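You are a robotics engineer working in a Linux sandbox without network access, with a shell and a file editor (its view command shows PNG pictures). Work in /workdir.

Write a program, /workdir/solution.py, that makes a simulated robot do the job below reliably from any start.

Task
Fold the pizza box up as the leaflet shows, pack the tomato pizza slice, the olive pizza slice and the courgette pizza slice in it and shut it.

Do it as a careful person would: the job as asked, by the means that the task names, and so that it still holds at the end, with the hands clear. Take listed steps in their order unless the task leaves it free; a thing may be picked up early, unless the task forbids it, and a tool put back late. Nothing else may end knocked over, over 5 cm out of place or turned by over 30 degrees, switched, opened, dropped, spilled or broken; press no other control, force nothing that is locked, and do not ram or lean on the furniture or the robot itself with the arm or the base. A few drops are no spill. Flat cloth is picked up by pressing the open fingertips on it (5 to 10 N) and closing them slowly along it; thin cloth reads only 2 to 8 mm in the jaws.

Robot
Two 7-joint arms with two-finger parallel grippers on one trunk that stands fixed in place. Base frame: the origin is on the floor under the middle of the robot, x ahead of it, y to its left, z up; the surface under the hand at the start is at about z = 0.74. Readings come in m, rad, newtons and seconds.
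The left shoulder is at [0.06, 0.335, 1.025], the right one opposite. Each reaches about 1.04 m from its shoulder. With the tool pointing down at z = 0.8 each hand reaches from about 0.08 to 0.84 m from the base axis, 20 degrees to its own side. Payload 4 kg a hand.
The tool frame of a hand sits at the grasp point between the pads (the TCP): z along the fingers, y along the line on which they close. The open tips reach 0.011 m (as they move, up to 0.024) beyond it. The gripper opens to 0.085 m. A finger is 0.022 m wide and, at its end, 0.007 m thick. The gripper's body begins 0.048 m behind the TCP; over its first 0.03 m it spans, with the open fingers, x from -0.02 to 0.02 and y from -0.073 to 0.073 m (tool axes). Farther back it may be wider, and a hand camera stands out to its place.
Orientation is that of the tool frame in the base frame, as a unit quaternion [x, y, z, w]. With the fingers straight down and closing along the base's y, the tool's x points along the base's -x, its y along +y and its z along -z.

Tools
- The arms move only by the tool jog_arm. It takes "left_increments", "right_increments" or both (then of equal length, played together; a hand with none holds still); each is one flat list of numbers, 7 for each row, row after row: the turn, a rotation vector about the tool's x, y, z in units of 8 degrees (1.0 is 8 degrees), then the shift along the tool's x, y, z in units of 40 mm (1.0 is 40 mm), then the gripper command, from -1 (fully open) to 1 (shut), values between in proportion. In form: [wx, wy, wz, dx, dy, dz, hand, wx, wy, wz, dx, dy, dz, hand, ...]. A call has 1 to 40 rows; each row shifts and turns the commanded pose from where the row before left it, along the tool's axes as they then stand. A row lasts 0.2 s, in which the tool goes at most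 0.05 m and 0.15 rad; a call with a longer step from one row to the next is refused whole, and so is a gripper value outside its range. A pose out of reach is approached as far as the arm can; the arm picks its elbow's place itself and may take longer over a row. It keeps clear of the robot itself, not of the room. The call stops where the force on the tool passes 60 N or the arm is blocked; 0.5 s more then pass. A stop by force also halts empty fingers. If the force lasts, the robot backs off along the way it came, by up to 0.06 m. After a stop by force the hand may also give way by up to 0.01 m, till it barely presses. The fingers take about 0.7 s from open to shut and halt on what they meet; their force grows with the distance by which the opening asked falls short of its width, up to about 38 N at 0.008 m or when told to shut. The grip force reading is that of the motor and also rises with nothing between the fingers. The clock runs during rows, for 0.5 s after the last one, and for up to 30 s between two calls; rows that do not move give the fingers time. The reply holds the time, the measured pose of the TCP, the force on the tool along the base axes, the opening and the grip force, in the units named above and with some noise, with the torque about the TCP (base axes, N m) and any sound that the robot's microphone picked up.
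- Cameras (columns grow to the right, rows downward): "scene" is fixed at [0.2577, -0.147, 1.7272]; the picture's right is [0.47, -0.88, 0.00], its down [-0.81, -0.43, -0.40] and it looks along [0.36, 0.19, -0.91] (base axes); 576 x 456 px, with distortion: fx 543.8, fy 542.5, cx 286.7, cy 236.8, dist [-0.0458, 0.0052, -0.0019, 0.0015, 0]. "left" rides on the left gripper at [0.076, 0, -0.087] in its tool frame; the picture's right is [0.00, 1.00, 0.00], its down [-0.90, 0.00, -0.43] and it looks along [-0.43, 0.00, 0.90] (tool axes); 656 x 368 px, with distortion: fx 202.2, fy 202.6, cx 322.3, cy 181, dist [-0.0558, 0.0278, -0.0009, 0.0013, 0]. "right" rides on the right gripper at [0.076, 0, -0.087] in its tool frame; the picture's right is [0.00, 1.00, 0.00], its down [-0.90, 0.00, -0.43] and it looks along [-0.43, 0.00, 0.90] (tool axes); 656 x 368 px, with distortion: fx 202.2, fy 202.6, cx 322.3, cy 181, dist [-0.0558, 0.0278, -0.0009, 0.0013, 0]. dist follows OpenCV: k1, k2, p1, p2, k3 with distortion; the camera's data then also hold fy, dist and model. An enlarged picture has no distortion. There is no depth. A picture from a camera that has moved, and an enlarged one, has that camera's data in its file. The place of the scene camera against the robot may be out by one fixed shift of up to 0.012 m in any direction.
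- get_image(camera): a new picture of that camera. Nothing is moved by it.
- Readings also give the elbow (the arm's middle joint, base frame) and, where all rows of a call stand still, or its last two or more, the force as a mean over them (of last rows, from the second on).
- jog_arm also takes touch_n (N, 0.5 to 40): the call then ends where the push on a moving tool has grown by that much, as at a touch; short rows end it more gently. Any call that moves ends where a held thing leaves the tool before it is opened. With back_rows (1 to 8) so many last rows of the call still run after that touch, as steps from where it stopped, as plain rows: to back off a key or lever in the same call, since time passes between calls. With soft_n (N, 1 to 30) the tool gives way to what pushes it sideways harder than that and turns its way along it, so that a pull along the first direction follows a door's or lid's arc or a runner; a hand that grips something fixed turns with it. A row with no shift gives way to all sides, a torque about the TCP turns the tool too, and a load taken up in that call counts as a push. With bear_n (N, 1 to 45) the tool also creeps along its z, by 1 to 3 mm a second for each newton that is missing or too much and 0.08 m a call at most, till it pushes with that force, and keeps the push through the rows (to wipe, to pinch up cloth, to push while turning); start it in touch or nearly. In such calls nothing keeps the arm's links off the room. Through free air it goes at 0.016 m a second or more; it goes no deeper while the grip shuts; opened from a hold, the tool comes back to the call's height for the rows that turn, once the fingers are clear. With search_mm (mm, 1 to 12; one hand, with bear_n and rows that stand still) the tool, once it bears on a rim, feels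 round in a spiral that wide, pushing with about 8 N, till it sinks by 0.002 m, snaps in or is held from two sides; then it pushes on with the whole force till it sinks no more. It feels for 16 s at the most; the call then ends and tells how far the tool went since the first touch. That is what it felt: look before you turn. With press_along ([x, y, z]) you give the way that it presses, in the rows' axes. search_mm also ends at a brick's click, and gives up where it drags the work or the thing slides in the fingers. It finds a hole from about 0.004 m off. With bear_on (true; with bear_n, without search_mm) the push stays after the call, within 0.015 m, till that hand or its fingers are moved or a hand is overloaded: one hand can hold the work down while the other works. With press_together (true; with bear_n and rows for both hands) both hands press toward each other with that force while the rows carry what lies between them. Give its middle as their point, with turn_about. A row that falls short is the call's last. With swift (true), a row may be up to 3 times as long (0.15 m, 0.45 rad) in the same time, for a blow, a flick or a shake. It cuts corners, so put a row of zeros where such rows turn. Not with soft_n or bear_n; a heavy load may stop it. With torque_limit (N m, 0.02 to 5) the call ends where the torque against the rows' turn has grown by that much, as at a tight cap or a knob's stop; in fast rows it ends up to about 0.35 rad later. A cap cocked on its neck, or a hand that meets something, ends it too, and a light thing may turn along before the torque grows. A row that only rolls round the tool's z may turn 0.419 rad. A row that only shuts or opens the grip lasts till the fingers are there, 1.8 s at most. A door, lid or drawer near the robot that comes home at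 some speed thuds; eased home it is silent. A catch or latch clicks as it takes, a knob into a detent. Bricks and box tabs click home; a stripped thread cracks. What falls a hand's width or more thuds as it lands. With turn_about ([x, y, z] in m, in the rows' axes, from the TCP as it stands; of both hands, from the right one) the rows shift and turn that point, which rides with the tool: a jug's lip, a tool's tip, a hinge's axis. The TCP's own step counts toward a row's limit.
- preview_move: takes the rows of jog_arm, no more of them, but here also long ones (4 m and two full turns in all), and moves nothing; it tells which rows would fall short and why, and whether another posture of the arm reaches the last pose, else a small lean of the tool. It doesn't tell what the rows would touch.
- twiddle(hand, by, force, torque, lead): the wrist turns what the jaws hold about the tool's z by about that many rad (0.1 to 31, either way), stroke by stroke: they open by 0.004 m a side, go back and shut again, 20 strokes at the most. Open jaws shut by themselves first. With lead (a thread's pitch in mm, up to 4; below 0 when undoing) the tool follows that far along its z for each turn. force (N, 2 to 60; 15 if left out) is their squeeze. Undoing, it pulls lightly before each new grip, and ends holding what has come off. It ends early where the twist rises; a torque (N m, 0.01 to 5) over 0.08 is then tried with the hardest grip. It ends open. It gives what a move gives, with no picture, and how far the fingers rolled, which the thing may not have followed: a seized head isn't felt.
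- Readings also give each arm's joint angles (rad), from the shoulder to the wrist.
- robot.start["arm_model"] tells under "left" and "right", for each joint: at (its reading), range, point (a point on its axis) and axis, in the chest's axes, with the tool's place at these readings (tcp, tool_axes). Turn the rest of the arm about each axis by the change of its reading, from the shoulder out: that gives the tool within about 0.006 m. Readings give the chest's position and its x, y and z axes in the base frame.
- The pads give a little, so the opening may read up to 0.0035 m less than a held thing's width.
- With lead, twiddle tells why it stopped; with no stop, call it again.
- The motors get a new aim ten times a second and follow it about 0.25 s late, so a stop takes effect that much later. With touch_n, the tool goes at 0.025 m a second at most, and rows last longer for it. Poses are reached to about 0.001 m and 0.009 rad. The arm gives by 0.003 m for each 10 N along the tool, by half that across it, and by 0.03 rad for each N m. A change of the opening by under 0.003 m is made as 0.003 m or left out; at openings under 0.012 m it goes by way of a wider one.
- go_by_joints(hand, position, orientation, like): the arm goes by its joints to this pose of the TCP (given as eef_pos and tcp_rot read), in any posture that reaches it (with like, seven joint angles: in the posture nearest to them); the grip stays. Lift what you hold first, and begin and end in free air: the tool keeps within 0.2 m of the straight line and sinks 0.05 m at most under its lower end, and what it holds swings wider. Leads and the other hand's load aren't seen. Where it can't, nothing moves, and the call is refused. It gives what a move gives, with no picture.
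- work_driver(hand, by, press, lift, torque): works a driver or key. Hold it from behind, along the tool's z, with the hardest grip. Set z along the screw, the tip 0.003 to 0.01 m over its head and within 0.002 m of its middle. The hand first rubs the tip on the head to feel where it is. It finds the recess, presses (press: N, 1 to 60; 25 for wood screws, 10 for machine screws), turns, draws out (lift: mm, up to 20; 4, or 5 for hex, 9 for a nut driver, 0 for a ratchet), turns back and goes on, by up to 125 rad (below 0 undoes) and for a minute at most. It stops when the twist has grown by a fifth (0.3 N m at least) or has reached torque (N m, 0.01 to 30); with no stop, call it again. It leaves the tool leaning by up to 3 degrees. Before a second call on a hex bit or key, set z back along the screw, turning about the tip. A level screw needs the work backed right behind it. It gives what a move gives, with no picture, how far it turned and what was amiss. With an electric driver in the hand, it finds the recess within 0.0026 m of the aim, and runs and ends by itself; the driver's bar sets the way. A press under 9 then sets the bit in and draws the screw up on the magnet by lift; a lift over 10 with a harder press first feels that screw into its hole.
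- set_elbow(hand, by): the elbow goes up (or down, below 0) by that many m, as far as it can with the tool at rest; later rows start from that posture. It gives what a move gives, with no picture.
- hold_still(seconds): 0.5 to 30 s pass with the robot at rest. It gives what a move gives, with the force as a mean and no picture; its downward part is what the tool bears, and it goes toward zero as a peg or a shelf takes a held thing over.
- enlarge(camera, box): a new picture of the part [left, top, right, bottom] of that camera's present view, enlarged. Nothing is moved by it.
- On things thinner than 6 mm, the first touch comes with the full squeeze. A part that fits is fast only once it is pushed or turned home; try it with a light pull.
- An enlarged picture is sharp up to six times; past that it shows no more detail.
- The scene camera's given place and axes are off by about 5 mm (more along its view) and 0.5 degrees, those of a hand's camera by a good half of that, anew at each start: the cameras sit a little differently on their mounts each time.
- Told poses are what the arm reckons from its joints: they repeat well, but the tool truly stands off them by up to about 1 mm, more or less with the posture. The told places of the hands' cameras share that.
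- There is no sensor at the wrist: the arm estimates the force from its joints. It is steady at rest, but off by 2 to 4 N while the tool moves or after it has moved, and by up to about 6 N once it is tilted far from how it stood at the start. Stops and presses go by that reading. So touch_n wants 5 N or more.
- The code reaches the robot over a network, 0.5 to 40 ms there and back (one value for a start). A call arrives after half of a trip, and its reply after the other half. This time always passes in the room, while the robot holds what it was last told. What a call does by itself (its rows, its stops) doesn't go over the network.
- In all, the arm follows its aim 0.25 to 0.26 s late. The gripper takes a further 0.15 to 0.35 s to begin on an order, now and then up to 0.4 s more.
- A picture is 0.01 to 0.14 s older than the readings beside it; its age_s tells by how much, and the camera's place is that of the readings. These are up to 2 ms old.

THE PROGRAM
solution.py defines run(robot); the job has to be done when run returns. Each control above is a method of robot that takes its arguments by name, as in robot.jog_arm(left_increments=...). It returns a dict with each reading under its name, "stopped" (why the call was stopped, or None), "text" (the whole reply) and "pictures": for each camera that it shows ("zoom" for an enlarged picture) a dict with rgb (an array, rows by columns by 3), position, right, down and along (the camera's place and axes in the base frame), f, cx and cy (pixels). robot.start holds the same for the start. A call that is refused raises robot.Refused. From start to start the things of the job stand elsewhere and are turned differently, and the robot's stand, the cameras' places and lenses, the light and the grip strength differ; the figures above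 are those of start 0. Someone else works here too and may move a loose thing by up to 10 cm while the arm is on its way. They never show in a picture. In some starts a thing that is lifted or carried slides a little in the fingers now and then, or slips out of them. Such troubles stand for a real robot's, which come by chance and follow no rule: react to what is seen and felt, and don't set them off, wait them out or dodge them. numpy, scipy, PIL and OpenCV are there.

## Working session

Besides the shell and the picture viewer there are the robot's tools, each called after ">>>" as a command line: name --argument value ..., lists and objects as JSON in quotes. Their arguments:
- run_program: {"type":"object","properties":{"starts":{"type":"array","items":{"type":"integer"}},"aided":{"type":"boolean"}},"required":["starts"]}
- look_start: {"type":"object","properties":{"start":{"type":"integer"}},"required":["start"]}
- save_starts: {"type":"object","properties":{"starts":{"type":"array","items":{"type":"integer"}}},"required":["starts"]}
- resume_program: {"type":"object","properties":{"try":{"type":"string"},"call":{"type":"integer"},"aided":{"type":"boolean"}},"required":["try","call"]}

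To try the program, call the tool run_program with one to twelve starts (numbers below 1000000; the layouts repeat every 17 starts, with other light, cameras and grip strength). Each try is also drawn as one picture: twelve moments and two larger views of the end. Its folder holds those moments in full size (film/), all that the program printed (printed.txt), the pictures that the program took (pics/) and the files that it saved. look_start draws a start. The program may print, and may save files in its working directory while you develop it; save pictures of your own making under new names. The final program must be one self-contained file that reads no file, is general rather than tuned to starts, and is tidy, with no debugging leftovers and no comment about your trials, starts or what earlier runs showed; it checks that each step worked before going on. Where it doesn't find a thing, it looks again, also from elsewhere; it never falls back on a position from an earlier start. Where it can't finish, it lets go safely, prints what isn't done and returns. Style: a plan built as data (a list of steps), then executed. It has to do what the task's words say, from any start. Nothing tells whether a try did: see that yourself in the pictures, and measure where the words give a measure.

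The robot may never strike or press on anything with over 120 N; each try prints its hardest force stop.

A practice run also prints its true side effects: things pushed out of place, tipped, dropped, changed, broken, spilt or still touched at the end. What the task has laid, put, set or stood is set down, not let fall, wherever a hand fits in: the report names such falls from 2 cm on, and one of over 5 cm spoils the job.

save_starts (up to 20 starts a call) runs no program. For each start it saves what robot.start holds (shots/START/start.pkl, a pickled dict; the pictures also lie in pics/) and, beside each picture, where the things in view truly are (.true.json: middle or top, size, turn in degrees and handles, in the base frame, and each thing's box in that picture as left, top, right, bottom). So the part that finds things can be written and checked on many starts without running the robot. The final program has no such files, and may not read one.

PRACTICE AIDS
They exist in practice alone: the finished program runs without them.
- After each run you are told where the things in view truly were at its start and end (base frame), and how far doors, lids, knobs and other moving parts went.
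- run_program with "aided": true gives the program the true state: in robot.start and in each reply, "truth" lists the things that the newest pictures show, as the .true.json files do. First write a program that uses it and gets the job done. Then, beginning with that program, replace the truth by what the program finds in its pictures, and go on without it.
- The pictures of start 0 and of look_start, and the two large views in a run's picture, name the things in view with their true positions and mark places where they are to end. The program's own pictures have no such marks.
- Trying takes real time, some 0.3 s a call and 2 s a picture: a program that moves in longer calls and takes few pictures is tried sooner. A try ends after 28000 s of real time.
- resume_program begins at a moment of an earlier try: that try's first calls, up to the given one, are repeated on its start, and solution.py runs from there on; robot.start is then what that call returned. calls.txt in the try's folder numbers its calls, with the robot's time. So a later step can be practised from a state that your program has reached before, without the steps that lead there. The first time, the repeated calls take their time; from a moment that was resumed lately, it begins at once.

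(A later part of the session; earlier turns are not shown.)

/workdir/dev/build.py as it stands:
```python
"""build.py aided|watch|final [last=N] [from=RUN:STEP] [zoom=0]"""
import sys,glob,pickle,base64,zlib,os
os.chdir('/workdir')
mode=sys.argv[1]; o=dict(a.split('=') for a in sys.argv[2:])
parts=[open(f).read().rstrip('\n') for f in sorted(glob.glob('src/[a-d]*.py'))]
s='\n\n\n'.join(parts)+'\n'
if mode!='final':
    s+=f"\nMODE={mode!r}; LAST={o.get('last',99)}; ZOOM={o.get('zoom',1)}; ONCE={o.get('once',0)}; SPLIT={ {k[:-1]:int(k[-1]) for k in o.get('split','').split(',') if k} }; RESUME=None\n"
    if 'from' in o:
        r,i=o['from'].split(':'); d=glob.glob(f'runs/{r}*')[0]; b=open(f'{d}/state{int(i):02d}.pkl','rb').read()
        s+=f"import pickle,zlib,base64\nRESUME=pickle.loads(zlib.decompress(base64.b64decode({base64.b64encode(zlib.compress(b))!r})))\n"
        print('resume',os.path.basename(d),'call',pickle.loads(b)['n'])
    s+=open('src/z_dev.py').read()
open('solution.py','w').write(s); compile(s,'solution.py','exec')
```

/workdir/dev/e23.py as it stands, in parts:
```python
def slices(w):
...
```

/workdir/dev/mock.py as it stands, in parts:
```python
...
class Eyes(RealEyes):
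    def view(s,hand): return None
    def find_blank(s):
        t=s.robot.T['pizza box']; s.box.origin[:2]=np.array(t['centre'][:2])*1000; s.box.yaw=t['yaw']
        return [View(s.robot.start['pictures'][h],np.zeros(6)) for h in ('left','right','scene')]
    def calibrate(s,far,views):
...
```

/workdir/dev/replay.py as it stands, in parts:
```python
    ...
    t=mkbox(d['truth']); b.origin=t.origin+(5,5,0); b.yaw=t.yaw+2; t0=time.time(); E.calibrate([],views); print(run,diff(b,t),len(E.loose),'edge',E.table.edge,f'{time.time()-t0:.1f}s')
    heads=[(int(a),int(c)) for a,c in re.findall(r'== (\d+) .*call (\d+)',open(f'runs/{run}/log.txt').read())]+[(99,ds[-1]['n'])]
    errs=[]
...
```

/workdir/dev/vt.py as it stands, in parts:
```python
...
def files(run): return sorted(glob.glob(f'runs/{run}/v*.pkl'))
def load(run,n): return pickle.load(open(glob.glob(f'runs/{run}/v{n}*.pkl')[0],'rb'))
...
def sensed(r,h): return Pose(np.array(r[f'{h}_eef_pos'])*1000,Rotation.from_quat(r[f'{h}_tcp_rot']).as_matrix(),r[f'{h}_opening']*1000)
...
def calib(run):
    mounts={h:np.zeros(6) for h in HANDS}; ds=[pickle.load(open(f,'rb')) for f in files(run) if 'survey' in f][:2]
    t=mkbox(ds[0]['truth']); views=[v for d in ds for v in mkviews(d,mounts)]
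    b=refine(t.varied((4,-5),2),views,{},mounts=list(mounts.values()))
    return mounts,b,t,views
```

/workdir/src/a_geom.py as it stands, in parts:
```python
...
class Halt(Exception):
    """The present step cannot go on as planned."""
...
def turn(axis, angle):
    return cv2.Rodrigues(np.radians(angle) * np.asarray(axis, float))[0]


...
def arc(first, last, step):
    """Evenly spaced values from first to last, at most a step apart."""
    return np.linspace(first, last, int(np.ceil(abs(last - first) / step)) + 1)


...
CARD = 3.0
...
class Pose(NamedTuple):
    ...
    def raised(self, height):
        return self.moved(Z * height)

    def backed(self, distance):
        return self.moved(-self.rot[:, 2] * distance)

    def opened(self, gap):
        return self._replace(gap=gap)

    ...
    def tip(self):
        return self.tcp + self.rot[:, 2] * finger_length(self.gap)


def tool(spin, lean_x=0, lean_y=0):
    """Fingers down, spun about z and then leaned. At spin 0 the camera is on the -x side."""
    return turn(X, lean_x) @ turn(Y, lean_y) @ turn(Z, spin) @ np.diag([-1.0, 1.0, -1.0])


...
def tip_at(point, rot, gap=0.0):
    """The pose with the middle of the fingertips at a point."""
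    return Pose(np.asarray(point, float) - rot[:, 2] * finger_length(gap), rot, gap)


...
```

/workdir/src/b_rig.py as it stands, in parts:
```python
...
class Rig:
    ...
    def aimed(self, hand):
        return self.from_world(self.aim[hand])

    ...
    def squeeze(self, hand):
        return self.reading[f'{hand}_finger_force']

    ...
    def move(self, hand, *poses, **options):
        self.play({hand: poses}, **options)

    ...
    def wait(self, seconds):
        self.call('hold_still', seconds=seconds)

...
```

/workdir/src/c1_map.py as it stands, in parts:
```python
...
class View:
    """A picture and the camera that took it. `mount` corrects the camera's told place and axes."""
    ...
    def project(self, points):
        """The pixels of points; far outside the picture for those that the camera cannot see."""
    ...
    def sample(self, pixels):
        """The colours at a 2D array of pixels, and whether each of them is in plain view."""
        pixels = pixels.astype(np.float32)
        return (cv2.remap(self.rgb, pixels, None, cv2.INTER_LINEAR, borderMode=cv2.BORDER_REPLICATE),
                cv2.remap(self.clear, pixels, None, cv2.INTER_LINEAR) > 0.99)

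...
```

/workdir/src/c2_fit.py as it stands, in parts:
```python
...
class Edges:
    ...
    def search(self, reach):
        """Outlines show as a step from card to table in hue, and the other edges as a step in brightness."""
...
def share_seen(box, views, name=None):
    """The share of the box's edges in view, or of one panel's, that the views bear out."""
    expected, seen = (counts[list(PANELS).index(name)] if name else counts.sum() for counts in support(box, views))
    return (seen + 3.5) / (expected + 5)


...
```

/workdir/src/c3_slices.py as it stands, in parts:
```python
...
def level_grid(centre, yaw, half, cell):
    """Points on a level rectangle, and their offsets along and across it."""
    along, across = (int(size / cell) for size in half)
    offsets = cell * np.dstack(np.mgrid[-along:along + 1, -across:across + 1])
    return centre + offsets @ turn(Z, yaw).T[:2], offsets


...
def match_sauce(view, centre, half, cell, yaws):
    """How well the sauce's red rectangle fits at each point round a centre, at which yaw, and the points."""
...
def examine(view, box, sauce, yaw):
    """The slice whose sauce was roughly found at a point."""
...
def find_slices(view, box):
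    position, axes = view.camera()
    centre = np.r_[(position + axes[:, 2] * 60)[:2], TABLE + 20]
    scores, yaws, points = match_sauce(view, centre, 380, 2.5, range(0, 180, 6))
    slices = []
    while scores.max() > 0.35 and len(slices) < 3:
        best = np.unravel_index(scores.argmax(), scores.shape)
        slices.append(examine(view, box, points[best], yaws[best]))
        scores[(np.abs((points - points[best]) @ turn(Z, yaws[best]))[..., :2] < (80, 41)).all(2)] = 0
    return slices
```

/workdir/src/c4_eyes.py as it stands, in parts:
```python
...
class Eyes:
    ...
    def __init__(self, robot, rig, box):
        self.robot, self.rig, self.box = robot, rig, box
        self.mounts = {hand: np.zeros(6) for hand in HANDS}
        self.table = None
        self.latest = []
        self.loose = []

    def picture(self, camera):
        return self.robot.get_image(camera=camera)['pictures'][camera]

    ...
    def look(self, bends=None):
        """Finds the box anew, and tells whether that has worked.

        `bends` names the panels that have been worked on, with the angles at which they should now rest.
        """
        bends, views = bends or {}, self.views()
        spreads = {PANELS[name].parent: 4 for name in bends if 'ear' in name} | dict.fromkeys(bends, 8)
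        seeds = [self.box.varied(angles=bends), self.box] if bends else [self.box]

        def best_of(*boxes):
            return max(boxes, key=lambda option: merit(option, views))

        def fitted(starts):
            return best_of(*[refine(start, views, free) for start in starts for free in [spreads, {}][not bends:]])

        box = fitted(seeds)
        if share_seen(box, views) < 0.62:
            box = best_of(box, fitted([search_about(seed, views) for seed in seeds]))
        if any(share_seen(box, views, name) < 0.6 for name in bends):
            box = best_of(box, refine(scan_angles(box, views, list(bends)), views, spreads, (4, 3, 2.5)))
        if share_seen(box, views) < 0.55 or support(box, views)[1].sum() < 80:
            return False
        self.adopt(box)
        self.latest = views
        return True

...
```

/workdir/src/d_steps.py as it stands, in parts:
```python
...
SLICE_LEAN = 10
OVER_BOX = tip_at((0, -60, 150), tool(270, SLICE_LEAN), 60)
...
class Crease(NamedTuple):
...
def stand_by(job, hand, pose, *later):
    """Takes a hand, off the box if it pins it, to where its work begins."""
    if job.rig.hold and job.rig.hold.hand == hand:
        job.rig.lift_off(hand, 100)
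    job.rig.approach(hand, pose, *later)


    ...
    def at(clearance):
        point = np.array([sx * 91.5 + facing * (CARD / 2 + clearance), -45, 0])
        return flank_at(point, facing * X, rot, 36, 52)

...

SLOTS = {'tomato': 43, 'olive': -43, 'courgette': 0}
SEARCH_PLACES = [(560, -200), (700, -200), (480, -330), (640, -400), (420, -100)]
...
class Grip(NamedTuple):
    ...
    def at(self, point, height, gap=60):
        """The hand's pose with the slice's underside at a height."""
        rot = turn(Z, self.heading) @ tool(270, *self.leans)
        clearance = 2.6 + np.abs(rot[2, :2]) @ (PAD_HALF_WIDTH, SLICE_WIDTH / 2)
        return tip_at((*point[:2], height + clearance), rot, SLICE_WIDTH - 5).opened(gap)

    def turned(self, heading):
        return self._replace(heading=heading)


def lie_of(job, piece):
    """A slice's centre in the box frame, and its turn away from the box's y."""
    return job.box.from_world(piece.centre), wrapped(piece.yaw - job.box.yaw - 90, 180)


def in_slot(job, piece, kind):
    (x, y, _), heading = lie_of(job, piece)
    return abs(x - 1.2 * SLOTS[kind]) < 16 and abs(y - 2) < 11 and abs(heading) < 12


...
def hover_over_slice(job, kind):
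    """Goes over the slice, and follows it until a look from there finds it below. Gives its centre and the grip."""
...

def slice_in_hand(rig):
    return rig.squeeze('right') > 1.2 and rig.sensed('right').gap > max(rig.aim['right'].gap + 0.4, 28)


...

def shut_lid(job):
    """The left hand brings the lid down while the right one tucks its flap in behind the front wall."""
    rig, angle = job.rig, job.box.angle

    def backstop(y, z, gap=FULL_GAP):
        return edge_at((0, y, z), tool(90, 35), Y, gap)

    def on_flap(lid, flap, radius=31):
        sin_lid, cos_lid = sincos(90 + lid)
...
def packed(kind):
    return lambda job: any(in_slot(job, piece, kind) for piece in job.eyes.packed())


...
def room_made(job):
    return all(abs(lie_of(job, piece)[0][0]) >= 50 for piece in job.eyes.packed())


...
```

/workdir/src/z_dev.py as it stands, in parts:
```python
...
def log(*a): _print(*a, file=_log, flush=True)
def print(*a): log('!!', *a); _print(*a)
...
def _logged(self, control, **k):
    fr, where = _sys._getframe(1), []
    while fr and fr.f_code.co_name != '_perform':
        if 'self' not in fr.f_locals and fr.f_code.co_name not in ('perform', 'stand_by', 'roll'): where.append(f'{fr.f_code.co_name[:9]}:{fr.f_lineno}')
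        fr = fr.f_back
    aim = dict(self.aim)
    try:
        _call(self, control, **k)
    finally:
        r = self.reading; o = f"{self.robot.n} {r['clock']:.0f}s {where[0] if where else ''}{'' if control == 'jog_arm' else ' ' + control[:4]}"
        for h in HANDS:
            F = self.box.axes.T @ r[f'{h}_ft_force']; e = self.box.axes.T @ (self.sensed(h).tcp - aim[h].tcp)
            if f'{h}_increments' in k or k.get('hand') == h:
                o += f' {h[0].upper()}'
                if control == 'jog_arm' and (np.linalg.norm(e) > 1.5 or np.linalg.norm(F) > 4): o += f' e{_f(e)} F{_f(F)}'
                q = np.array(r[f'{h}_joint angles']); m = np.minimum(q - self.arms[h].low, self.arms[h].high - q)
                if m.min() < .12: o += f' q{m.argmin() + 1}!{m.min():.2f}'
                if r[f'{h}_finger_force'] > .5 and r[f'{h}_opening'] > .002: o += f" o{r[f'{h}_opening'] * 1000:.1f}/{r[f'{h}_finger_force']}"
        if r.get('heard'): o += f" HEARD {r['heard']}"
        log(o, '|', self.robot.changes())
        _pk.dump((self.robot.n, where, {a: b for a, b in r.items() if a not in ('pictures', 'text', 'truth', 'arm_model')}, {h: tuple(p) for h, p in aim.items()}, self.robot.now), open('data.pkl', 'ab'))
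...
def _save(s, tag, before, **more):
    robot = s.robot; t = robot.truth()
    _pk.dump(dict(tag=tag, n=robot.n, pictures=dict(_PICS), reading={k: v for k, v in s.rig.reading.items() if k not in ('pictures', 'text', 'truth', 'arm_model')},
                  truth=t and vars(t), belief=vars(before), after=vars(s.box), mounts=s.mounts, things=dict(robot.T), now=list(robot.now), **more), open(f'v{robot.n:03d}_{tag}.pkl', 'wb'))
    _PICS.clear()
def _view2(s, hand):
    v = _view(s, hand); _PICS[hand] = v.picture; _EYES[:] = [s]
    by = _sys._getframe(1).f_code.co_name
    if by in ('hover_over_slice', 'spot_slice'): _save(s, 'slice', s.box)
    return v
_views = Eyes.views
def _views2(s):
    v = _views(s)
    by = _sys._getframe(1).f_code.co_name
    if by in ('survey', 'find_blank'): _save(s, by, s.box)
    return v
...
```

View /tmp/a.png

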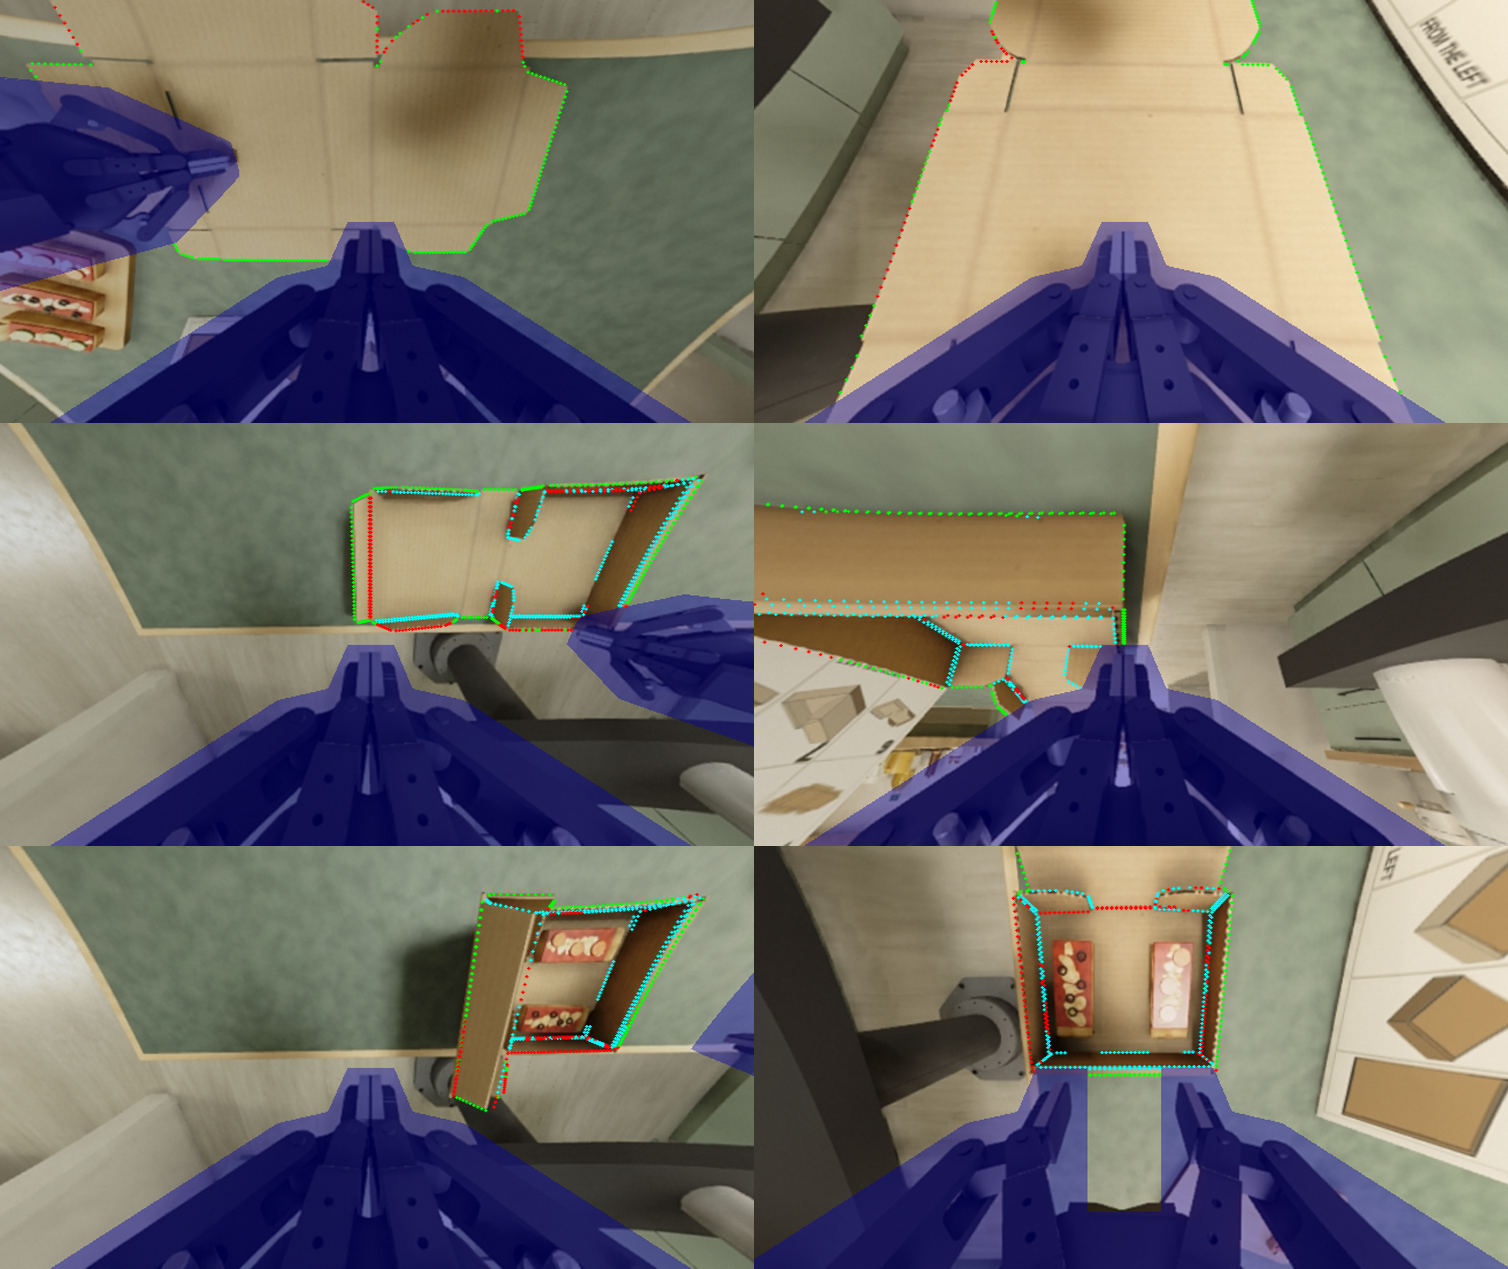

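```bash
cd /workdir && cat > /tmp/k.py <<'E'
exec(open('/workdir/dev/vt.py').read())
for run in ('057_start2','057_start9','056_start0','055_start0'):
    m=calib(run if run[2]=='7' else '051_start0')[0]
    for f in files(run):
        d=pickle.load(open(f,'rb'))
        if d['tag'] not in ('held','slice'): continue
        hand=sensed(d['reading'],'right'); view=View(d['pictures']['right'],m['right'])
        yaw=np.degrees(np.arctan2(hand.rot[1,1],hand.rot[0,1]))+90; o=''
        for h in (17,12,7,2,-3,-10,-18,-30):
            s,y,p=match_sauce(view,hand.tip+Z*h,80,1.5,yaw+arc(-8,8,4)); i=np.unravel_index(s.argmax(),s.shape); o+=f' {s.max():.2f}'
            if h==7: off=(p[i]-hand.tip)@turn(Z,yaw); 
        near=min((np.array(t['centre'])*1000-hand.tip for k,t in d['things'].items() if 'slice' in k),key=np.linalg.norm)@turn(Z,yaw)
        print(run[4:],d['n'],d['tag'],o,off[:2],near)
E
python3 /tmp/k.py; python3 -c "
import json
d=json.load(open('/workdir/shots/1/pics/000_scene.true.json')); d=d if isinstance(d,list) else d['things']
print([t for t in d if 'slice' in t['name']])"
```

```text
start2 267 slice  0.01 0.01 0.01 0.01 0.01 0.01 0.01 0.01 [40.4 24.2] [-328.5 -163.1 -128.1]
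start2 271 slice  0.25 0.22 0.22 0.24 0.25 0.28 0.31 0.36 [  4.2 -11.3] [  1.1  -0.4 -96.4]
start2 280 held  0.40 0.49 0.50 0.45 0.47 0.49 0.38 0.34 [-7.5 -1.5] [-0.4 -0.5  5. ]
start2 293 slice  0.14 0.15 0.16 0.19 0.21 0.22 0.23 0.21 [ 31.5 -30. ] [  62.2  -43.8 -137.4]
start2 297 slice  0.24 0.20 0.21 0.23 0.25 0.27 0.30 0.34 [ 45.3 -10.6] [  1.   -0.4 -96.7]
start2 306 held  0.38 0.48 0.50 0.44 0.40 0.38 0.34 0.26 [-6.  -1.4] [ 0.  -0.1  5.2]
start2 329 slice  0.16 0.18 0.16 0.18 0.19 0.21 0.26 0.32 [ 32.8 -37.6] [  62.8   56.  -137.2]
start2 333 slice  0.16 0.17 0.18 0.18 0.20 0.22 0.26 0.29 [  4.8 -12. ] [  1.4  -0.3 -96.7]
start2 341 held  0.28 0.30 0.31 0.35 0.42 0.52 0.62 0.48 [-1.7  2.9] [ -0.3   0.8 -23.1]
start2 348 slice  0.19 0.20 0.21 0.21 0.23 0.24 0.27 0.30 [ 9.7 -9.8] [ 10.7   0.6 -88.3]
start2 353 slice  0.15 0.16 0.17 0.19 0.20 0.23 0.25 0.28 [4.  6.4] [  1.   0. -97.]
start2 366 slice  0.17 0.18 0.19 0.20 0.22 0.25 0.27 0.31 [ 13.2 -10. ] [ 16.4   0.2 -88.4]
start2 371 slice  0.15 0.17 0.18 0.19 0.21 0.23 0.26 0.29 [5.5 8.9] [  0.9  -0.  -96.4]
start2 381 held  0.31 0.37 0.36 0.37 0.37 0.40 0.36 0.26 [-6.  0.] [ 0.4 -0.4  4.4]
start9 278 slice  0.07 0.07 0.08 0.08 0.08 0.08 0.06 0.01 [-24.2  17.7] [-204.    37.  -128.8]
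start9 282 slice  0.21 0.21 0.23 0.24 0.26 0.28 0.31 0.35 [48.8  7.1] [  1.2   0.1 -96.9]
start9 291 held  0.55 0.67 0.73 0.70 0.70 0.71 0.58 0.38 [ 4.5 -1.4] [ 0.6 -0.3  4. ]
start9 304 slice  0.12 0.13 0.14 0.14 0.14 0.14 0.16 0.17 [ 38.2 -32.2] [  62.2  -43.2 -137.8]
start9 308 slice  0.21 0.20 0.21 0.23 0.24 0.28 0.31 0.35 [10.   6.7] [  0.6   0.1 -96.5]
start9 317 held  0.52 0.64 0.69 0.69 0.71 0.69 0.51 0.37 [ 6.  -1.4] [ 0.3 -0.3  4.7]
start9 340 slice  0.15 0.17 0.17 0.18 0.18 0.19 0.20 0.21 [37.3 12.7] [  62.1  -56.8 -136.7]
start9 344 slice  0.16 0.17 0.18 0.20 0.21 0.23 0.25 0.29 [8.7 5.9] [  0.   -0.1 -95.6]
start9 353 held  0.48 0.58 0.56 0.57 0.58 0.54 0.45 0.32 [ 3.  -1.4] [-0.2 -0.   5.2]
start0 298 slice  0.01 0.00 0.00 0.00 0.00 0.00 0.00 0.00 [26.5 47.5] [-251.7 -165.3 -127.9]
start0 302 slice  0.24 0.19 0.21 0.22 0.24 0.29 0.32 0.36 [ 4.1 -8.6] [  0.6   0.8 -95.5]
start0 311 held  0.52 0.62 0.60 0.58 0.64 0.65 0.53 0.36 [-7.5  0.2] [0.  0.5 5. ]
start0 324 slice  0.13 0.14 0.15 0.17 0.17 0.19 0.19 0.19 [ 33.6 -31. ] [  62.6  -46.9 -136.5]
start0 328 slice  0.22 0.21 0.21 0.23 0.25 0.28 0.30 0.34 [43.5 -8.3] [  0.2   0.6 -95.5]
start0 338 held  0.50 0.57 0.58 0.57 0.64 0.72 0.65 0.45 [-7.5  0.3] [ 0.5 -0.1  5. ]
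start0 361 slice  0.14 0.16 0.16 0.18 0.19 0.20 0.22 0.25 [80.8 37.9] [  62.4   58.5 -136.8]
start0 365 slice  0.16 0.17 0.18 0.19 0.21 0.22 0.26 0.29 [4.2 8.6] [  0.5  -0.1 -95.7]
start0 374 held  0.40 0.51 0.59 0.61 0.62 0.58 0.49 0.28 [-6.   0.2] [-1.1  0.2  1.7]
start0 298 slice  0.01 0.00 0.00 0.00 0.00 0.00 0.00 0.00 [18.5 74.5] [-252.9 -163.3 -127.6]
start0 302 slice  0.28 0.23 0.20 0.22 0.24 0.26 0.30 0.33 [ 5.7 -9.9] [   0.9    0.3 -103. ]
start0 313 slice  0.40 0.46 0.51 0.53 0.50 0.60 0.65 0.51 [-4.8  2.4] [ 0.9  0.7 -0.4]
start0 318 slice  0.27 0.24 0.19 0.20 0.22 0.27 0.29 0.34 [  4.3 -10. ] [   1.8    0.2 -102.4]
start0 322 slice  0.28 0.24 0.19 0.20 0.22 0.27 0.30 0.34 [  4.5 -11.5] [   0.6   -0.1 -102.4]
[{'name': 'tomato pizza slice', 'centre': [0.681, -0.099, 0.762], 'size': [0.1, 0.042, 0.02], 'yaw': -112.0, 'tilt': 0, 'foot_top_z': [0.752, 0.772], 'box': [378, 249, 428, 296]}, {'name': 'olive pizza slice', 'centre': [0.751, -0.133, 0.762], 'size': [0.1, 0.042, 0.02], 'yaw': -118.0, 'tilt': 0, 'foot_top_z': [0.752, 0.772], 'box': [406, 226, 453, 272]}, {'name': 'courgette pizza slice', 'centre': [0.821, -0.166, 0.762], 'size': [0.1, 0.042, 0.02], 'yaw': -119.0, 'tilt': 0, 'foot_top_z': [0.752, 0.772], 'box': [430, 204, 477, 249]}]
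```

```bash
cd /workdir && cat >> src/c3_slices.py <<'E'


def toppings(view, hand, drop, half):
    """The pattern on a level strip that runs along the top of a slice in the hand, or so far below it."""
    yaw = np.degrees(np.arctan2(hand.rot[1, 1], hand.rot[0, 1])) + 90
    points, _ = level_grid(hand.tip + Z * (8 - drop), yaw, half, 1)
    shade = np.log(view.sample(view.project(points))[0][..., 1])
    return cv2.GaussianBlur(shade, (0, 0), 1) - cv2.GaussianBlur(shade, (0, 0), 6)
E
cat > /tmp/k.py <<'E'
exec(open('/workdir/dev/vt.py').read())
M={r:calib(r if r[2]=='7' else '051_start0')[0] for r in ('057_start2','057_start9','056_start0')}
def get(run,n):
    d=load(run,n); return View(d['pictures']['right'],M[run]['right']),sensed(d['reading'],'right')
A,B,C='057_start2','057_start9','056_start0'
for a,b in (((A,381),(A,341)),((A,381),(C,374)),((A,280),(C,311)),((A,306),(C,338)),((A,280),(A,306)),((A,280),(A,271)),((A,306),(A,297)),((A,381),(A,371)),((B,291),(B,282)),((A,381),(B,353))):
    ref=toppings(*get(*a),0,(40,14)); v=get(*b); o=''
    for drop in (-6,0,6,12,18,24,30,40,60,100):
        r=cv2.matchTemplate(toppings(*v,drop,(62,20)),ref,cv2.TM_CCOEFF_NORMED); _,s,_,l=cv2.minMaxLoc(r); o+=f' {s:.2f}'
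        if drop==0: L=l[1]-22,l[0]-6
    print(a,b,o,L)
E
python3 /tmp/k.py
```

```text
('057_start2', 381) ('057_start2', 341)  0.61 0.62 0.68 0.73 0.78 0.82 0.79 0.68 0.52 0.42 (10, -1)
('057_start2', 381) ('056_start0', 374)  0.81 0.87 0.82 0.70 0.59 0.52 0.46 0.45 0.38 0.40 (0, 1)
('057_start2', 280) ('056_start0', 311)  0.86 0.90 0.79 0.70 0.61 0.56 0.54 0.56 0.38 0.27 (0, 1)
('057_start2', 306) ('056_start0', 338)  0.83 0.89 0.87 0.77 0.67 0.62 0.58 0.51 0.40 0.37 (-1, 1)
('057_start2', 280) ('057_start2', 306)  0.47 0.46 0.46 0.45 0.41 0.42 0.43 0.40 0.35 0.21 (2, 2)
('057_start2', 280) ('057_start2', 271)  0.28 0.30 0.33 0.35 0.43 0.49 0.53 0.56 0.55 0.77 (22, -5)
('057_start2', 306) ('057_start2', 297)  0.27 0.25 0.30 0.36 0.41 0.45 0.48 0.53 0.61 0.80 (22, -3)
('057_start2', 381) ('057_start2', 371)  0.26 0.27 0.26 0.34 0.41 0.47 0.50 0.52 0.58 0.78 (-14, 6)
('057_start9', 291) ('057_start9', 282)  0.38 0.39 0.40 0.39 0.39 0.41 0.44 0.45 0.49 0.71 (12, -5)
('057_start2', 381) ('057_start9', 353)  0.41 0.37 0.32 0.33 0.35 0.37 0.37 0.35 0.44 0.51 (14, -1)
```

```bash
cd /workdir && python3 - <<'E'
p='src/c4_eyes.py'; s=open(p).read()
s=s.replace("        self.loose = []\n\n    def picture","        self.loose = []\n        self.gripped = None\n\n    def picture")
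s=s.replace("if share_seen(box, views) < 0.55 or support","if share_seen(box, views) < 0.45 or support")
s=s.rstrip('\n')+'''

    def note_grip(self):
        """Remembers how the slice between the right fingers looks."""
        self.gripped = toppings(self.view('right'), self.rig.sensed('right'), 0, (40, 14))

    def slip(self):
        """How far the slice has slid along the fingers since it was gripped; None if it has left them."""
        view, hand, fits = self.view('right'), self.rig.sensed('right'), []
        for drop in (0, 6, 18, 26, 40, 60):
            strip = toppings(view, hand, drop, (62, 20))
            _, score, _, (_, row) = cv2.minMaxLoc(cv2.matchTemplate(strip, self.gripped, cv2.TM_CCOEFF_NORMED))
            fits.append((score, drop, row - (len(strip) - len(self.gripped)) / 2))
        score, drop, slid = max(fits)
        return slid if score > 0.5 and drop < 10 else None
'''
open(p,'w').write(s)

p='src/c3_slices.py'; s=open(p).read()
s=s.replace('''        slices.append(examine(view, box, points[best], yaws[best]))
''','''        piece = examine(view, box, points[best], yaws[best])
        if all(np.linalg.norm(piece.centre - other.centre) > 25 for other in slices):
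            slices.append(piece)
''')
open(p,'w').write(s)

p='src/d_steps.py'; s=open(p).read()
s=s.replace("SLOTS = {'tomato': 43, 'olive': -43, 'courgette': 0}","SLOTS = {'tomato': 39, 'olive': -39, 'courgette': 0}")
s=s.replace("    return abs(x - 1.2 * SLOTS[kind]) < 16 and abs(y - 2) < 11 and abs(heading) < 12","    return abs(x - 1.3 * SLOTS[kind]) < 19 and abs(y - 2) < 30 and abs(heading) < 14")
a=s.index("def slice_in_hand");b=s.index("def shut_lid")
s=s[:a]+'''def outer_slices(job):
    """Where the slices beside the box's side walls lie across it."""
    places = [lie_of(job, piece)[0][0] for piece in job.eyes.packed()]
    return min(*places, SLOTS['olive'], -np.inf if False else np.inf), max(places)


def squeeze_gently(rig):
    """Closes the fingers on a slice until they press it with a few newtons. Gives their opening."""
    for gap in (35, 32):
        with suppress(Halt):
            rig.grip('right', gap)
        rig.wait(0.5)
        if rig.squeeze('right') > 2:
            break
    return gap


def carry(job, *poses, **options):
    """Moves a slice and looks whether it has come along. Gives how far it has slid in the fingers.

    The robot stops when it feels a slip; if the slice is still in the hand, it goes on.
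    """
    for pose in poses:
        try:
            job.rig.move('right', pose, **options)
        except Halt:
            if job.eyes.slip() is None:
                raise
            job.rig.move('right', pose, **options)
    slid = job.eyes.slip()
    if slid is None:
        raise Halt('the slice has slipped out of the fingers')
    return slid


def set_down(rig, pose):
    """Lowers a slice to a pose, or onto whatever it meets before."""
    with suppress(Halt):
        rig.move('right', pose, step=5, touch_n=8)


def pack_slice(job, kind):
    """Carries a slice low over the table to the box, over the front wall, and sets it down inside."""
    rig, x = job.rig, SLOTS[kind] or np.mean(outer_slices(job))
    centre, grip = hover_over_slice(job, kind)
    square, inside = grip.turned(0), (np.abs(centre[:2]) < 90).all()
    wide = 47 if inside else 60
    rig.move('right', grip.at(centre, centre[2] + 60, wide), grip.at(centre, centre[2] + 28, wide))
    rig.move('right', grip.at(centre, centre[2], wide), step=5, touch_n=10)
    rig.grip('right', 47)
    gap = squeeze_gently(rig)
    job.eyes.note_grip()
    try:
        slid = carry(job, grip.at(centre, 28 if inside else 40, gap), step=10)
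        if not inside:
            slid = carry(job, square.at((x, -165), 40, gap), step=20, swing=0.1)
            slid = carry(job, square.at((x, -155), 66, gap), square.at((x, 2 - slid), 66, gap), step=25)
        carry(job, square.at((x, 2 - slid), 28, gap), step=15, swing=0.1)
        set_down(rig, square.at((x, 2 - slid), CARD + 0.5, gap))
    except Halt:
        job.eyes.loose = []
        if job.eyes.slip() is not None:
            set_down(rig, rig.aimed('right').raised(5 - rig.aimed('right').tip[2]))
        raise
    finally:
        rig.grip('right', 44)
    rig.move('right', rig.aimed('right').backed(60), step=15)
    rig.move('right', OVER_BOX)


def make_room(job):
    """Opens the fingers between the two outer slices, which pushes them apart for the third."""
    rig, rot = job.rig, tool(270, SLICE_LEAN)
    between, middle = tip_at((np.mean(outer_slices(job)), 2, 8), rot), tip_at((0, 2, 8), rot)
    stand_by(job, 'right', OVER_BOX.opened(0), between)
    rig.move('right', between.raised(60), between.raised(22))
    rig.move('right', between, step=5, touch_n=10)
    with suppress(Halt):
        rig.move('right', *[middle.opened(gap) for gap in arc(14, 50 + 3 * job.attempt, 9)])
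        rig.wait(0.5)
    rig.grip('right', 32)
    rig.move('right', middle.opened(32).raised(60), OVER_BOX)


'''+s[b:]
s=s.replace('''    places = [lie_of(job, piece)[0][0] for piece in job.eyes.packed()]
    return min(*places, SLOTS['olive'], -np.inf if False else np.inf), max(places)
''','''    places = [lie_of(job, piece)[0][0] for piece in job.eyes.packed()]
    return min(places, default=0), max(places, default=0)
''')
s=s.replace("    return all(abs(lie_of(job, piece)[0][0]) >= 50 for piece in job.eyes.packed())","    return np.ptp(outer_slices(job)) >= 103")
open(p,'w').write(s)

p='src/z_dev.py'; s=open(p).read()
s=s.replace("    if by in ('hover_over_slice', 'spot_slice'): _save(s, 'slice', s.box)\n","""    if by in ('hover_over_slice', 'spot_slice'): _save(s, 'slice', s.box)
    if by == 'note_grip': _save(s, 'grip', s.box)
    if by == 'slip':
        _save(s, 'held', s.box); h = s.rig.sensed('right')
        R = [cv2.minMaxLoc(cv2.matchTemplate(toppings(v, h, d, (62, 20)), s.gripped, cv2.TM_CCOEFF_NORMED)) for d in (0, 6, 18, 26, 40, 60)]
        log('  HELD', *[f'{r[1]:.2f}' for r in R], R[0][3][1] - 22, R[0][3][0] - 6)
""")
s=s.replace("if f'{h}_increments' in k or k.get('hand') == h:","if f'{h}_increments' in k or k.get('hand') == h or (control == 'hold_still' and h == 'right' and r['right_opening'] > .02):")
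open(p,'w').write(s)
p='dev/mock.py'; s=open(p).read()
s=s.replace("    def view(s,hand): return None\n","    def view(s,hand): return None\n    def note_grip(s): pass\n    def slip(s): return 0.0 if s.robot.held else None\n")
open(p,'w').write(s)
E
python3 dev/mock.py 1 5 12
```

```text
   -23 (10, 0) 0.3s   -29 (10, 0) 0.3s   -30 (20, 0) 0.3s1 237 calls 
   -80 (10, 0) 0.3s   -86 (10, 0) 0.3s   -87 (10, 0) 0.2s5 237 calls 
   -90 (10, 0) 0.3s   84 (10, 0) 0.3s   84 (10, 0) 0.3s12 237 calls 
```

```bash
cd /workdir && python3 dev/build.py watch && cat > dev/sum.sh <<'E'
# sum.sh RUNGLOB : short summary
cd /workdir; for d in runs/$1*; do echo "#### $d"; python3 - $d <<'P'
import sys,re
L=open(sys.argv[1]+'/log.txt').read().split('\n'); o=''; lo=9; err=[0,0,0]
for l in L:
    if l.startswith('=='): o+=' ['+l.split()[1]+']'
    elif l.startswith('!!') or 'Error' in l: o+='\n'+l[:170]+'\n'
    elif l.startswith('CALIB'): o+=l[:l.index('{')][:140]+'\n'
    elif ' LOOK' in l:
        if 'LOST' in l: o+=' LOST'
        else:
            lo=min(lo,float(re.search(r'\d+:(\S+) moved',l)[1])); m=[float(x) for x in re.search(r'moved (\S+)',l)[1].split(',')]
            if max(map(abs,m))>8: o+=' mv%.0f,%.0f,%.0f'%tuple(m)
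            e=re.search(r'ERR (\S+)',l)
            if e: err=[max(a,abs(float(b))) for a,b in zip(err,e[1].split(','))]
            o+=''.join(' %s=%.0f'%(a,float(b)) for a,b in re.findall(r'(\w+)=([-\d.]+)\(',l) if not(a.endswith('e') and float(b)<0)) or '.'
    elif 'HEARD' in l: o+=' '+re.search(r'HEARD ([^|]*)',l)[1].strip()
    elif 'HELD' in l: w=l.split(); o+=' H'+w[1][1:]+('' if abs(int(w[-2]))<3 else '/'+w[-2])
print(o,'\nmin share',lo,'max err',err)
P
done
E
sh dev/sum.sh 058
```

```text
#### runs/058_start1
 [0]CALIB 643,270,740 4.0 ERR -0.3,-0.2,+0.0  edge 448.0 best (array([552., 172., 740.]), 1, np.float64(505.72756291458825)) loose 2 
. [1]. mv16,13,0... [2].. ns=93 [3] fs=94 [4] fbe=87 [5] nbe=89 [6].. nfe=86 [7] ffe=86 [8] ns=91 [9] fs=92 [10] iw=33 [11] click, click fw=90 wt=94 iw=86 [12] [13].. nw=95 [14].. fag=94 [15] flp=52 [16].. l=13 [17] bw=42 l=18 [18]. [19]. [20]. [21]
!! pack the courgette slice: the slice has slipped out of the fingers
.
!! pack the courgette slice: the fingers find no slice
.
!! pack the courgette slice: the fingers find no slice
.
!! Not done: pack the courgette slice; shut the lid
 
min share 0.57 max err [2.3, 2.0, 0.8]
```

>>> run_program --starts '[22,20,29]' --aided true

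```text
start 22: the program ran to its end; ended at 717 s after 356 calls; force stops 0; side effects: none; picture: runs/059_start22/film.png
truly, at the start (base frame, m): pizza box middle [0.617, 0.17, 0.741], turned -30.0 degrees; tomato pizza slice middle [0.596, -0.093, 0.762], turned -169.0 degrees; pizza box inside top [0.618, 0.172, 0.743], turned -30.0 degrees; olive pizza slice middle [0.607, -0.17, 0.762], turned -175.0 degrees; courgette pizza slice middle [0.617, -0.247, 0.762], turned -176.0 degrees; pizza box left side middle [0.515, 0.228, 0.741], turned to 0.0 degrees (shut 90.0, open 0.0); pizza box left front ear middle [0.462, 0.135, 0.741], turned to -0.0 degrees (shut 90.0, open 0.0); pizza box left back ear middle [0.568, 0.321, 0.741], turned to 0.0 degrees (shut 90.0, open 0.0); pizza box front wall middle [0.564, 0.077, 0.741], turned to -0.0 degrees (shut 90.0, open 0.0); pizza box wall top middle [0.55, 0.052, 0.741], turned to -0.0 degrees (shut 90.0, open 0.0); pizza box back wall middle [0.67, 0.263, 0.741], turned to -0.0 degrees (shut 90.0, open 0.0); pizza box inner wall middle [0.536, 0.027, 0.741], turned to -0.0 degrees (shut 90.0, open 0.0); pizza box left lid wing middle [0.63, 0.408, 0.741], turned to 0.0 degrees (shut 90.0, open 0.0); pizza box right side middle [0.719, 0.112, 0.741], turned to 0.0 degrees (shut 90.0, open 0.0); pizza box right front ear middle [0.666, 0.019, 0.741], turned to -0.0 degrees (shut 90.0, open 0.0); pizza box lid middle [0.721, 0.352, 0.741], turned to 0.0 degrees (shut 90.0, open 0.0)
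truly, at the end (base frame, m): pizza box middle [0.562, 0.148, 0.741], turned 0.0 degrees; pizza box wall top middle [0.561, 0.07, 0.793], turned to 86.7 degrees (shut 90.0, open 0.0); pizza box back wall middle [0.562, 0.231, 0.767], turned to 87.5 degrees (shut 90.0, open 0.0); pizza box lid middle [0.562, 0.155, 0.793], turned to 92.3 degrees (shut 90.0, open 0.0); pizza box front wall middle [0.561, 0.066, 0.767], turned to 89.4 degrees (shut 90.0, open 0.0); pizza box lid flap middle [0.561, 0.078, 0.772], turned to 87.3 degrees (shut 90.0, open 0.0); pizza box inner wall middle [0.561, 0.073, 0.768], turned to 92.5 degrees (shut 90.0, open 0.0); pizza box left lid wing middle [0.476, 0.152, 0.773], turned to 93.4 degrees (shut 90.0, open 0.0); pizza box right lid wing middle [0.648, 0.152, 0.773], turned to 92.2 degrees (shut 90.0, open 0.0); pizza board middle [0.607, -0.17, 0.746], turned -172.0 degrees; pizza box left side middle [0.471, 0.149, 0.767], turned to 91.5 degrees (shut 90.0, open 0.0); pizza box right side middle [0.653, 0.148, 0.767], turned to 90.5 degrees (shut 90.0, open 0.0); box leaflet middle [0.948, 0.108, 0.873], turned -93.0 degrees
truly, parts that move: pizza box left side turns from 90 (shut) to 0 (open) degrees: 0 at the start, 0 to 159.1 on the way, 91.5 at the end; pizza box left front ear turns from 90 (shut) to 0 (open) degrees: -0 at the start, -72.7 to 169.7 on the way, 89.6 at the end; pizza box left back ear turns from 90 (shut) to 0 (open) degrees: 0 at the start, -72.7 to 172 on the way, 89.5 at the end; pizza box front wall turns from 90 (shut) to 0 (open) degrees: -0 at the start, -0 to 90.7 on the way, 89.4 at the end; pizza box wall top turns from 90 (shut) to 0 (open) degrees: -0 at the start, -0 to 88.2 on the way,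 86.7 at the end; pizza box back wall turns from 90 (shut) to 0 (open) degrees: -0 at the start, -0.2 to 90.5 on the way, 87.5 at the end; pizza box inner wall turns from 90 (shut) to 0 (open) degrees: -0 at the start, -0 to 136.6 on the way, 92.5 at the end; pizza box left lid wing turns from 90 (shut) to 0 (open) degrees: 0 at the start, 0 to 158.8 on the way, 93.4 at the end

start 20: the program ran to its end; ended at 712 s after 356 calls; force stops 0; side effects: none; picture: runs/059_start20/film.png
truly, at the start (base frame, m): pizza box middle [0.494, 0.222, 0.741], turned 25.0 degrees; tomato pizza slice middle [0.466, -0.178, 0.762], turned -35.0 degrees; pizza box inside top [0.493, 0.224, 0.743], turned 25.0 degrees; olive pizza slice middle [0.513, -0.116, 0.762], turned -41.0 degrees; courgette pizza slice middle [0.561, -0.054, 0.762], turned -41.0 degrees; pizza box back wall middle [0.449, 0.32, 0.741], turned to -0.0 degrees (shut 90.0, open 0.0); pizza box right back ear middle [0.556, 0.368, 0.741], turned to 0.0 degrees (shut 90.0, open 0.0); pizza box right side middle [0.6, 0.271, 0.741], turned to -0.0 degrees (shut 90.0, open 0.0); pizza box lid middle [0.407, 0.413, 0.741], turned to -0.0 degrees (shut 90.0, open 0.0); pizza box right lid wing middle [0.502, 0.46, 0.741], turned to 0.0 degrees (shut 90.0, open 0.0); pizza box left back ear middle [0.343, 0.271, 0.741], turned to 0.0 degrees (shut 90.0, open 0.0); pizza box front wall middle [0.538, 0.125, 0.741], turned to -0.0 degrees (shut 90.0, open 0.0); pizza box right front ear middle [0.645, 0.173, 0.741], turned to -0.0 degrees (shut 90.0, open 0.0); pizza box left side middle [0.387, 0.174, 0.741], turned to 0.0 degrees (shut 90.0, open 0.0); pizza box wall top middle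 [0.55, 0.099, 0.741], turned to -0.0 degrees (shut 90.0, open 0.0); pizza board middle [0.513, -0.116, 0.746], turned -38.0 degrees
truly, at the end (base frame, m): pizza box wall top middle [0.519, 0.085, 0.792], turned to 93.3 degrees (shut 90.0, open 0.0); pizza box back wall middle [0.519, 0.246, 0.767], turned to 87.5 degrees (shut 90.0, open 0.0); pizza box lid middle [0.519, 0.171, 0.792], turned to 92.6 degrees (shut 90.0, open 0.0); pizza box front wall middle [0.519, 0.082, 0.767], turned to 89.5 degrees (shut 90.0, open 0.0); pizza box inner wall middle [0.519, 0.089, 0.767], turned to 85.9 degrees (shut 90.0, open 0.0); pizza box lid flap middle [0.519, 0.093, 0.771], turned to 87.0 degrees (shut 90.0, open 0.0); pizza board middle [0.513, -0.116, 0.746], turned -38.0 degrees; pizza box right lid wing middle [0.605, 0.168, 0.773], turned to 92.0 degrees (shut 90.0, open 0.0); pizza box left lid wing middle [0.433, 0.167, 0.773], turned to 93.1 degrees (shut 90.0, open 0.0); pizza box right side middle [0.61, 0.164, 0.767], turned to 91.2 degrees (shut 90.0, open 0.0); pizza box left side middle [0.428, 0.163, 0.767], turned to 91.5 degrees (shut 90.0, open 0.0); box leaflet middle [0.812, 0.267, 0.873], turned -89.0 degrees
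truly, parts that move: pizza box back wall turns from 90 (shut) to 0 (open) degrees: -0 at the start, -0.2 to 90.5 on the way, 87.5 at the end; pizza box right back ear turns from 90 (shut) to 0 (open) degrees: 0 at the start, -69.4 to 172 on the way, 89.5 at the end; pizza box right side turns from 90 (shut) to 0 (open) degrees: -0 at the start, -0 to 158.1 on the way, 91.2 at the end; pizza box lid turns from 90 (shut) to 0 (open) degrees: -0 at the start, -0 to 92.6 on the way, 92.6 at the end; pizza box right lid wing turns from 90 (shut) to 0 (open) degrees: 0 at the start, 0 to 155.8 on the way, 92 at the end; pizza box left back ear turns from 90 (shut) to 0 (open) degrees: 0 at the start, -71.5 to 172 on the way, 89.5 at the end; pizza box front wall turns from 90 (shut) to 0 (open) degrees: -0 at the start, -0 to 90.7 on the way, 89.5 at the end; pizza box right front ear turns from 90 (shut) to 0 (open) degrees: -0 at the start, -69.5 to 167.5 on the way, 89.6 at the end

start 29: the program ran to its end; ended at 719 s after 358 calls; force stops 0; side effects: pizza olive broken; picture: runs/059_start29/film.png
truly, at the start (base frame, m): pizza box middle [0.636, 0.193, 0.741], turned 19.0 degrees; tomato pizza slice middle [0.658, -0.135, 0.762], turned -179.0 degrees; pizza box inside top [0.635, 0.195, 0.743], turned 19.0 degrees; olive pizza slice middle [0.655, -0.213, 0.762], turned 175.0 degrees; courgette pizza slice middle [0.653, -0.291, 0.762], turned 175.0 degrees; pizza box left back ear middle [0.49, 0.256, 0.741], turned to 0.0 degrees (shut 90.0, open 0.0); pizza box left side middle [0.525, 0.155, 0.741], turned to 0.0 degrees (shut 90.0, open 0.0); pizza box left lid wing middle [0.465, 0.359, 0.741], turned to 0.0 degrees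 (shut 90.0, open 0.0); pizza board middle [0.655, -0.213, 0.746], turned 178.0 degrees; pizza box back wall middle [0.601, 0.294, 0.741], turned to -0.0 degrees (shut 90.0, open 0.0); pizza box lid middle [0.567, 0.391, 0.741], turned to 0.0 degrees (shut 90.0, open 0.0); pizza box left front ear middle [0.56, 0.053, 0.741], turned to -0.0 degrees (shut 90.0, open 0.0); pizza box front wall middle [0.671, 0.092, 0.741], turned to -0.0 degrees (shut 90.0, open 0.0); pizza box right back ear middle [0.711, 0.332, 0.741], turned to 0.0 degrees (shut 90.0, open 0.0); pizza box lid flap middle [0.535, 0.483, 0.741], turned to 0.0 degrees (shut 90.0, open 0.0); pizza box right side middle [0.746, 0.231, 0.741], turned to 0.0 degrees (shut 90.0, open 0.0)
truly, at the end (base frame, m): pizza box middle [0.562, 0.148, 0.741], turned 2.0 degrees; pizza box wall top middle [0.564, 0.07, 0.793], turned to 84.6 degrees (shut 90.0, open 0.0); pizza box back wall middle [0.559, 0.231, 0.767], turned to 87.5 degrees (shut 90.0, open 0.0); pizza box lid middle [0.562, 0.156, 0.792], turned to 92.9 degrees (shut 90.0, open 0.0); pizza box front wall middle [0.565, 0.067, 0.767], turned to 89.5 degrees (shut 90.0, open 0.0); pizza box inner wall middle [0.564, 0.074, 0.768], turned to 94.5 degrees (shut 90.0, open 0.0); pizza box lid flap middle [0.564, 0.078, 0.77], turned to 86.8 degrees (shut 90.0, open 0.0); pizza box right lid wing middle [0.648, 0.155, 0.772], turned to 91.8 degrees (shut 90.0, open 0.0); pizza box left lid wing middle [0.476, 0.15, 0.772], turned to 94.4 degrees (shut 90.0, open 0.0); pizza box right side middle [0.653, 0.151, 0.767], turned to 90.8 degrees (shut 90.0, open 0.0); pizza box left side middle [0.471, 0.146, 0.767], turned to 90.6 degrees (shut 90.0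, open 0.0); pizza board middle [0.655, -0.213, 0.746], turned 178.0 degrees; box leaflet middle [0.927, 0.072, 0.873], turned -82.0 degrees
truly, parts that move: pizza box left back ear turns from 90 (shut) to 0 (open) degrees: 0 at the start, -72.2 to 172 on the way, 89.5 at the end; pizza box left side turns from 90 (shut) to 0 (open) degrees: 0 at the start, 0 to 158.9 on the way, 90.6 at the end; pizza box left lid wing turns from 90 (shut) to 0 (open) degrees: 0 at the start, 0 to 160.2 on the way, 94.4 at the end; pizza box back wall turns from 90 (shut) to 0 (open) degrees: -0 at the start, -0.2 to 90.6 on the way, 87.5 at the end; pizza box lid turns from 90 (shut) to 0 (open) degrees: 0 at the start, 0 to 92.9 on the way, 92.9 at the end; pizza box left front ear turns from 90 (shut) to 0 (open) degrees: -0 at the start, -72.3 to 167 on the way, 89.6 at the end; pizza box front wall turns from 90 (shut) to 0 (open) degrees: -0 at the start, -0 to 90.7 on the way, 89.5 at the end; pizza box right back ear turns from 90 (shut) to 0 (open) degrees: 0 at the start, -68.6 to 172 on the way, 89.5 at the end
```

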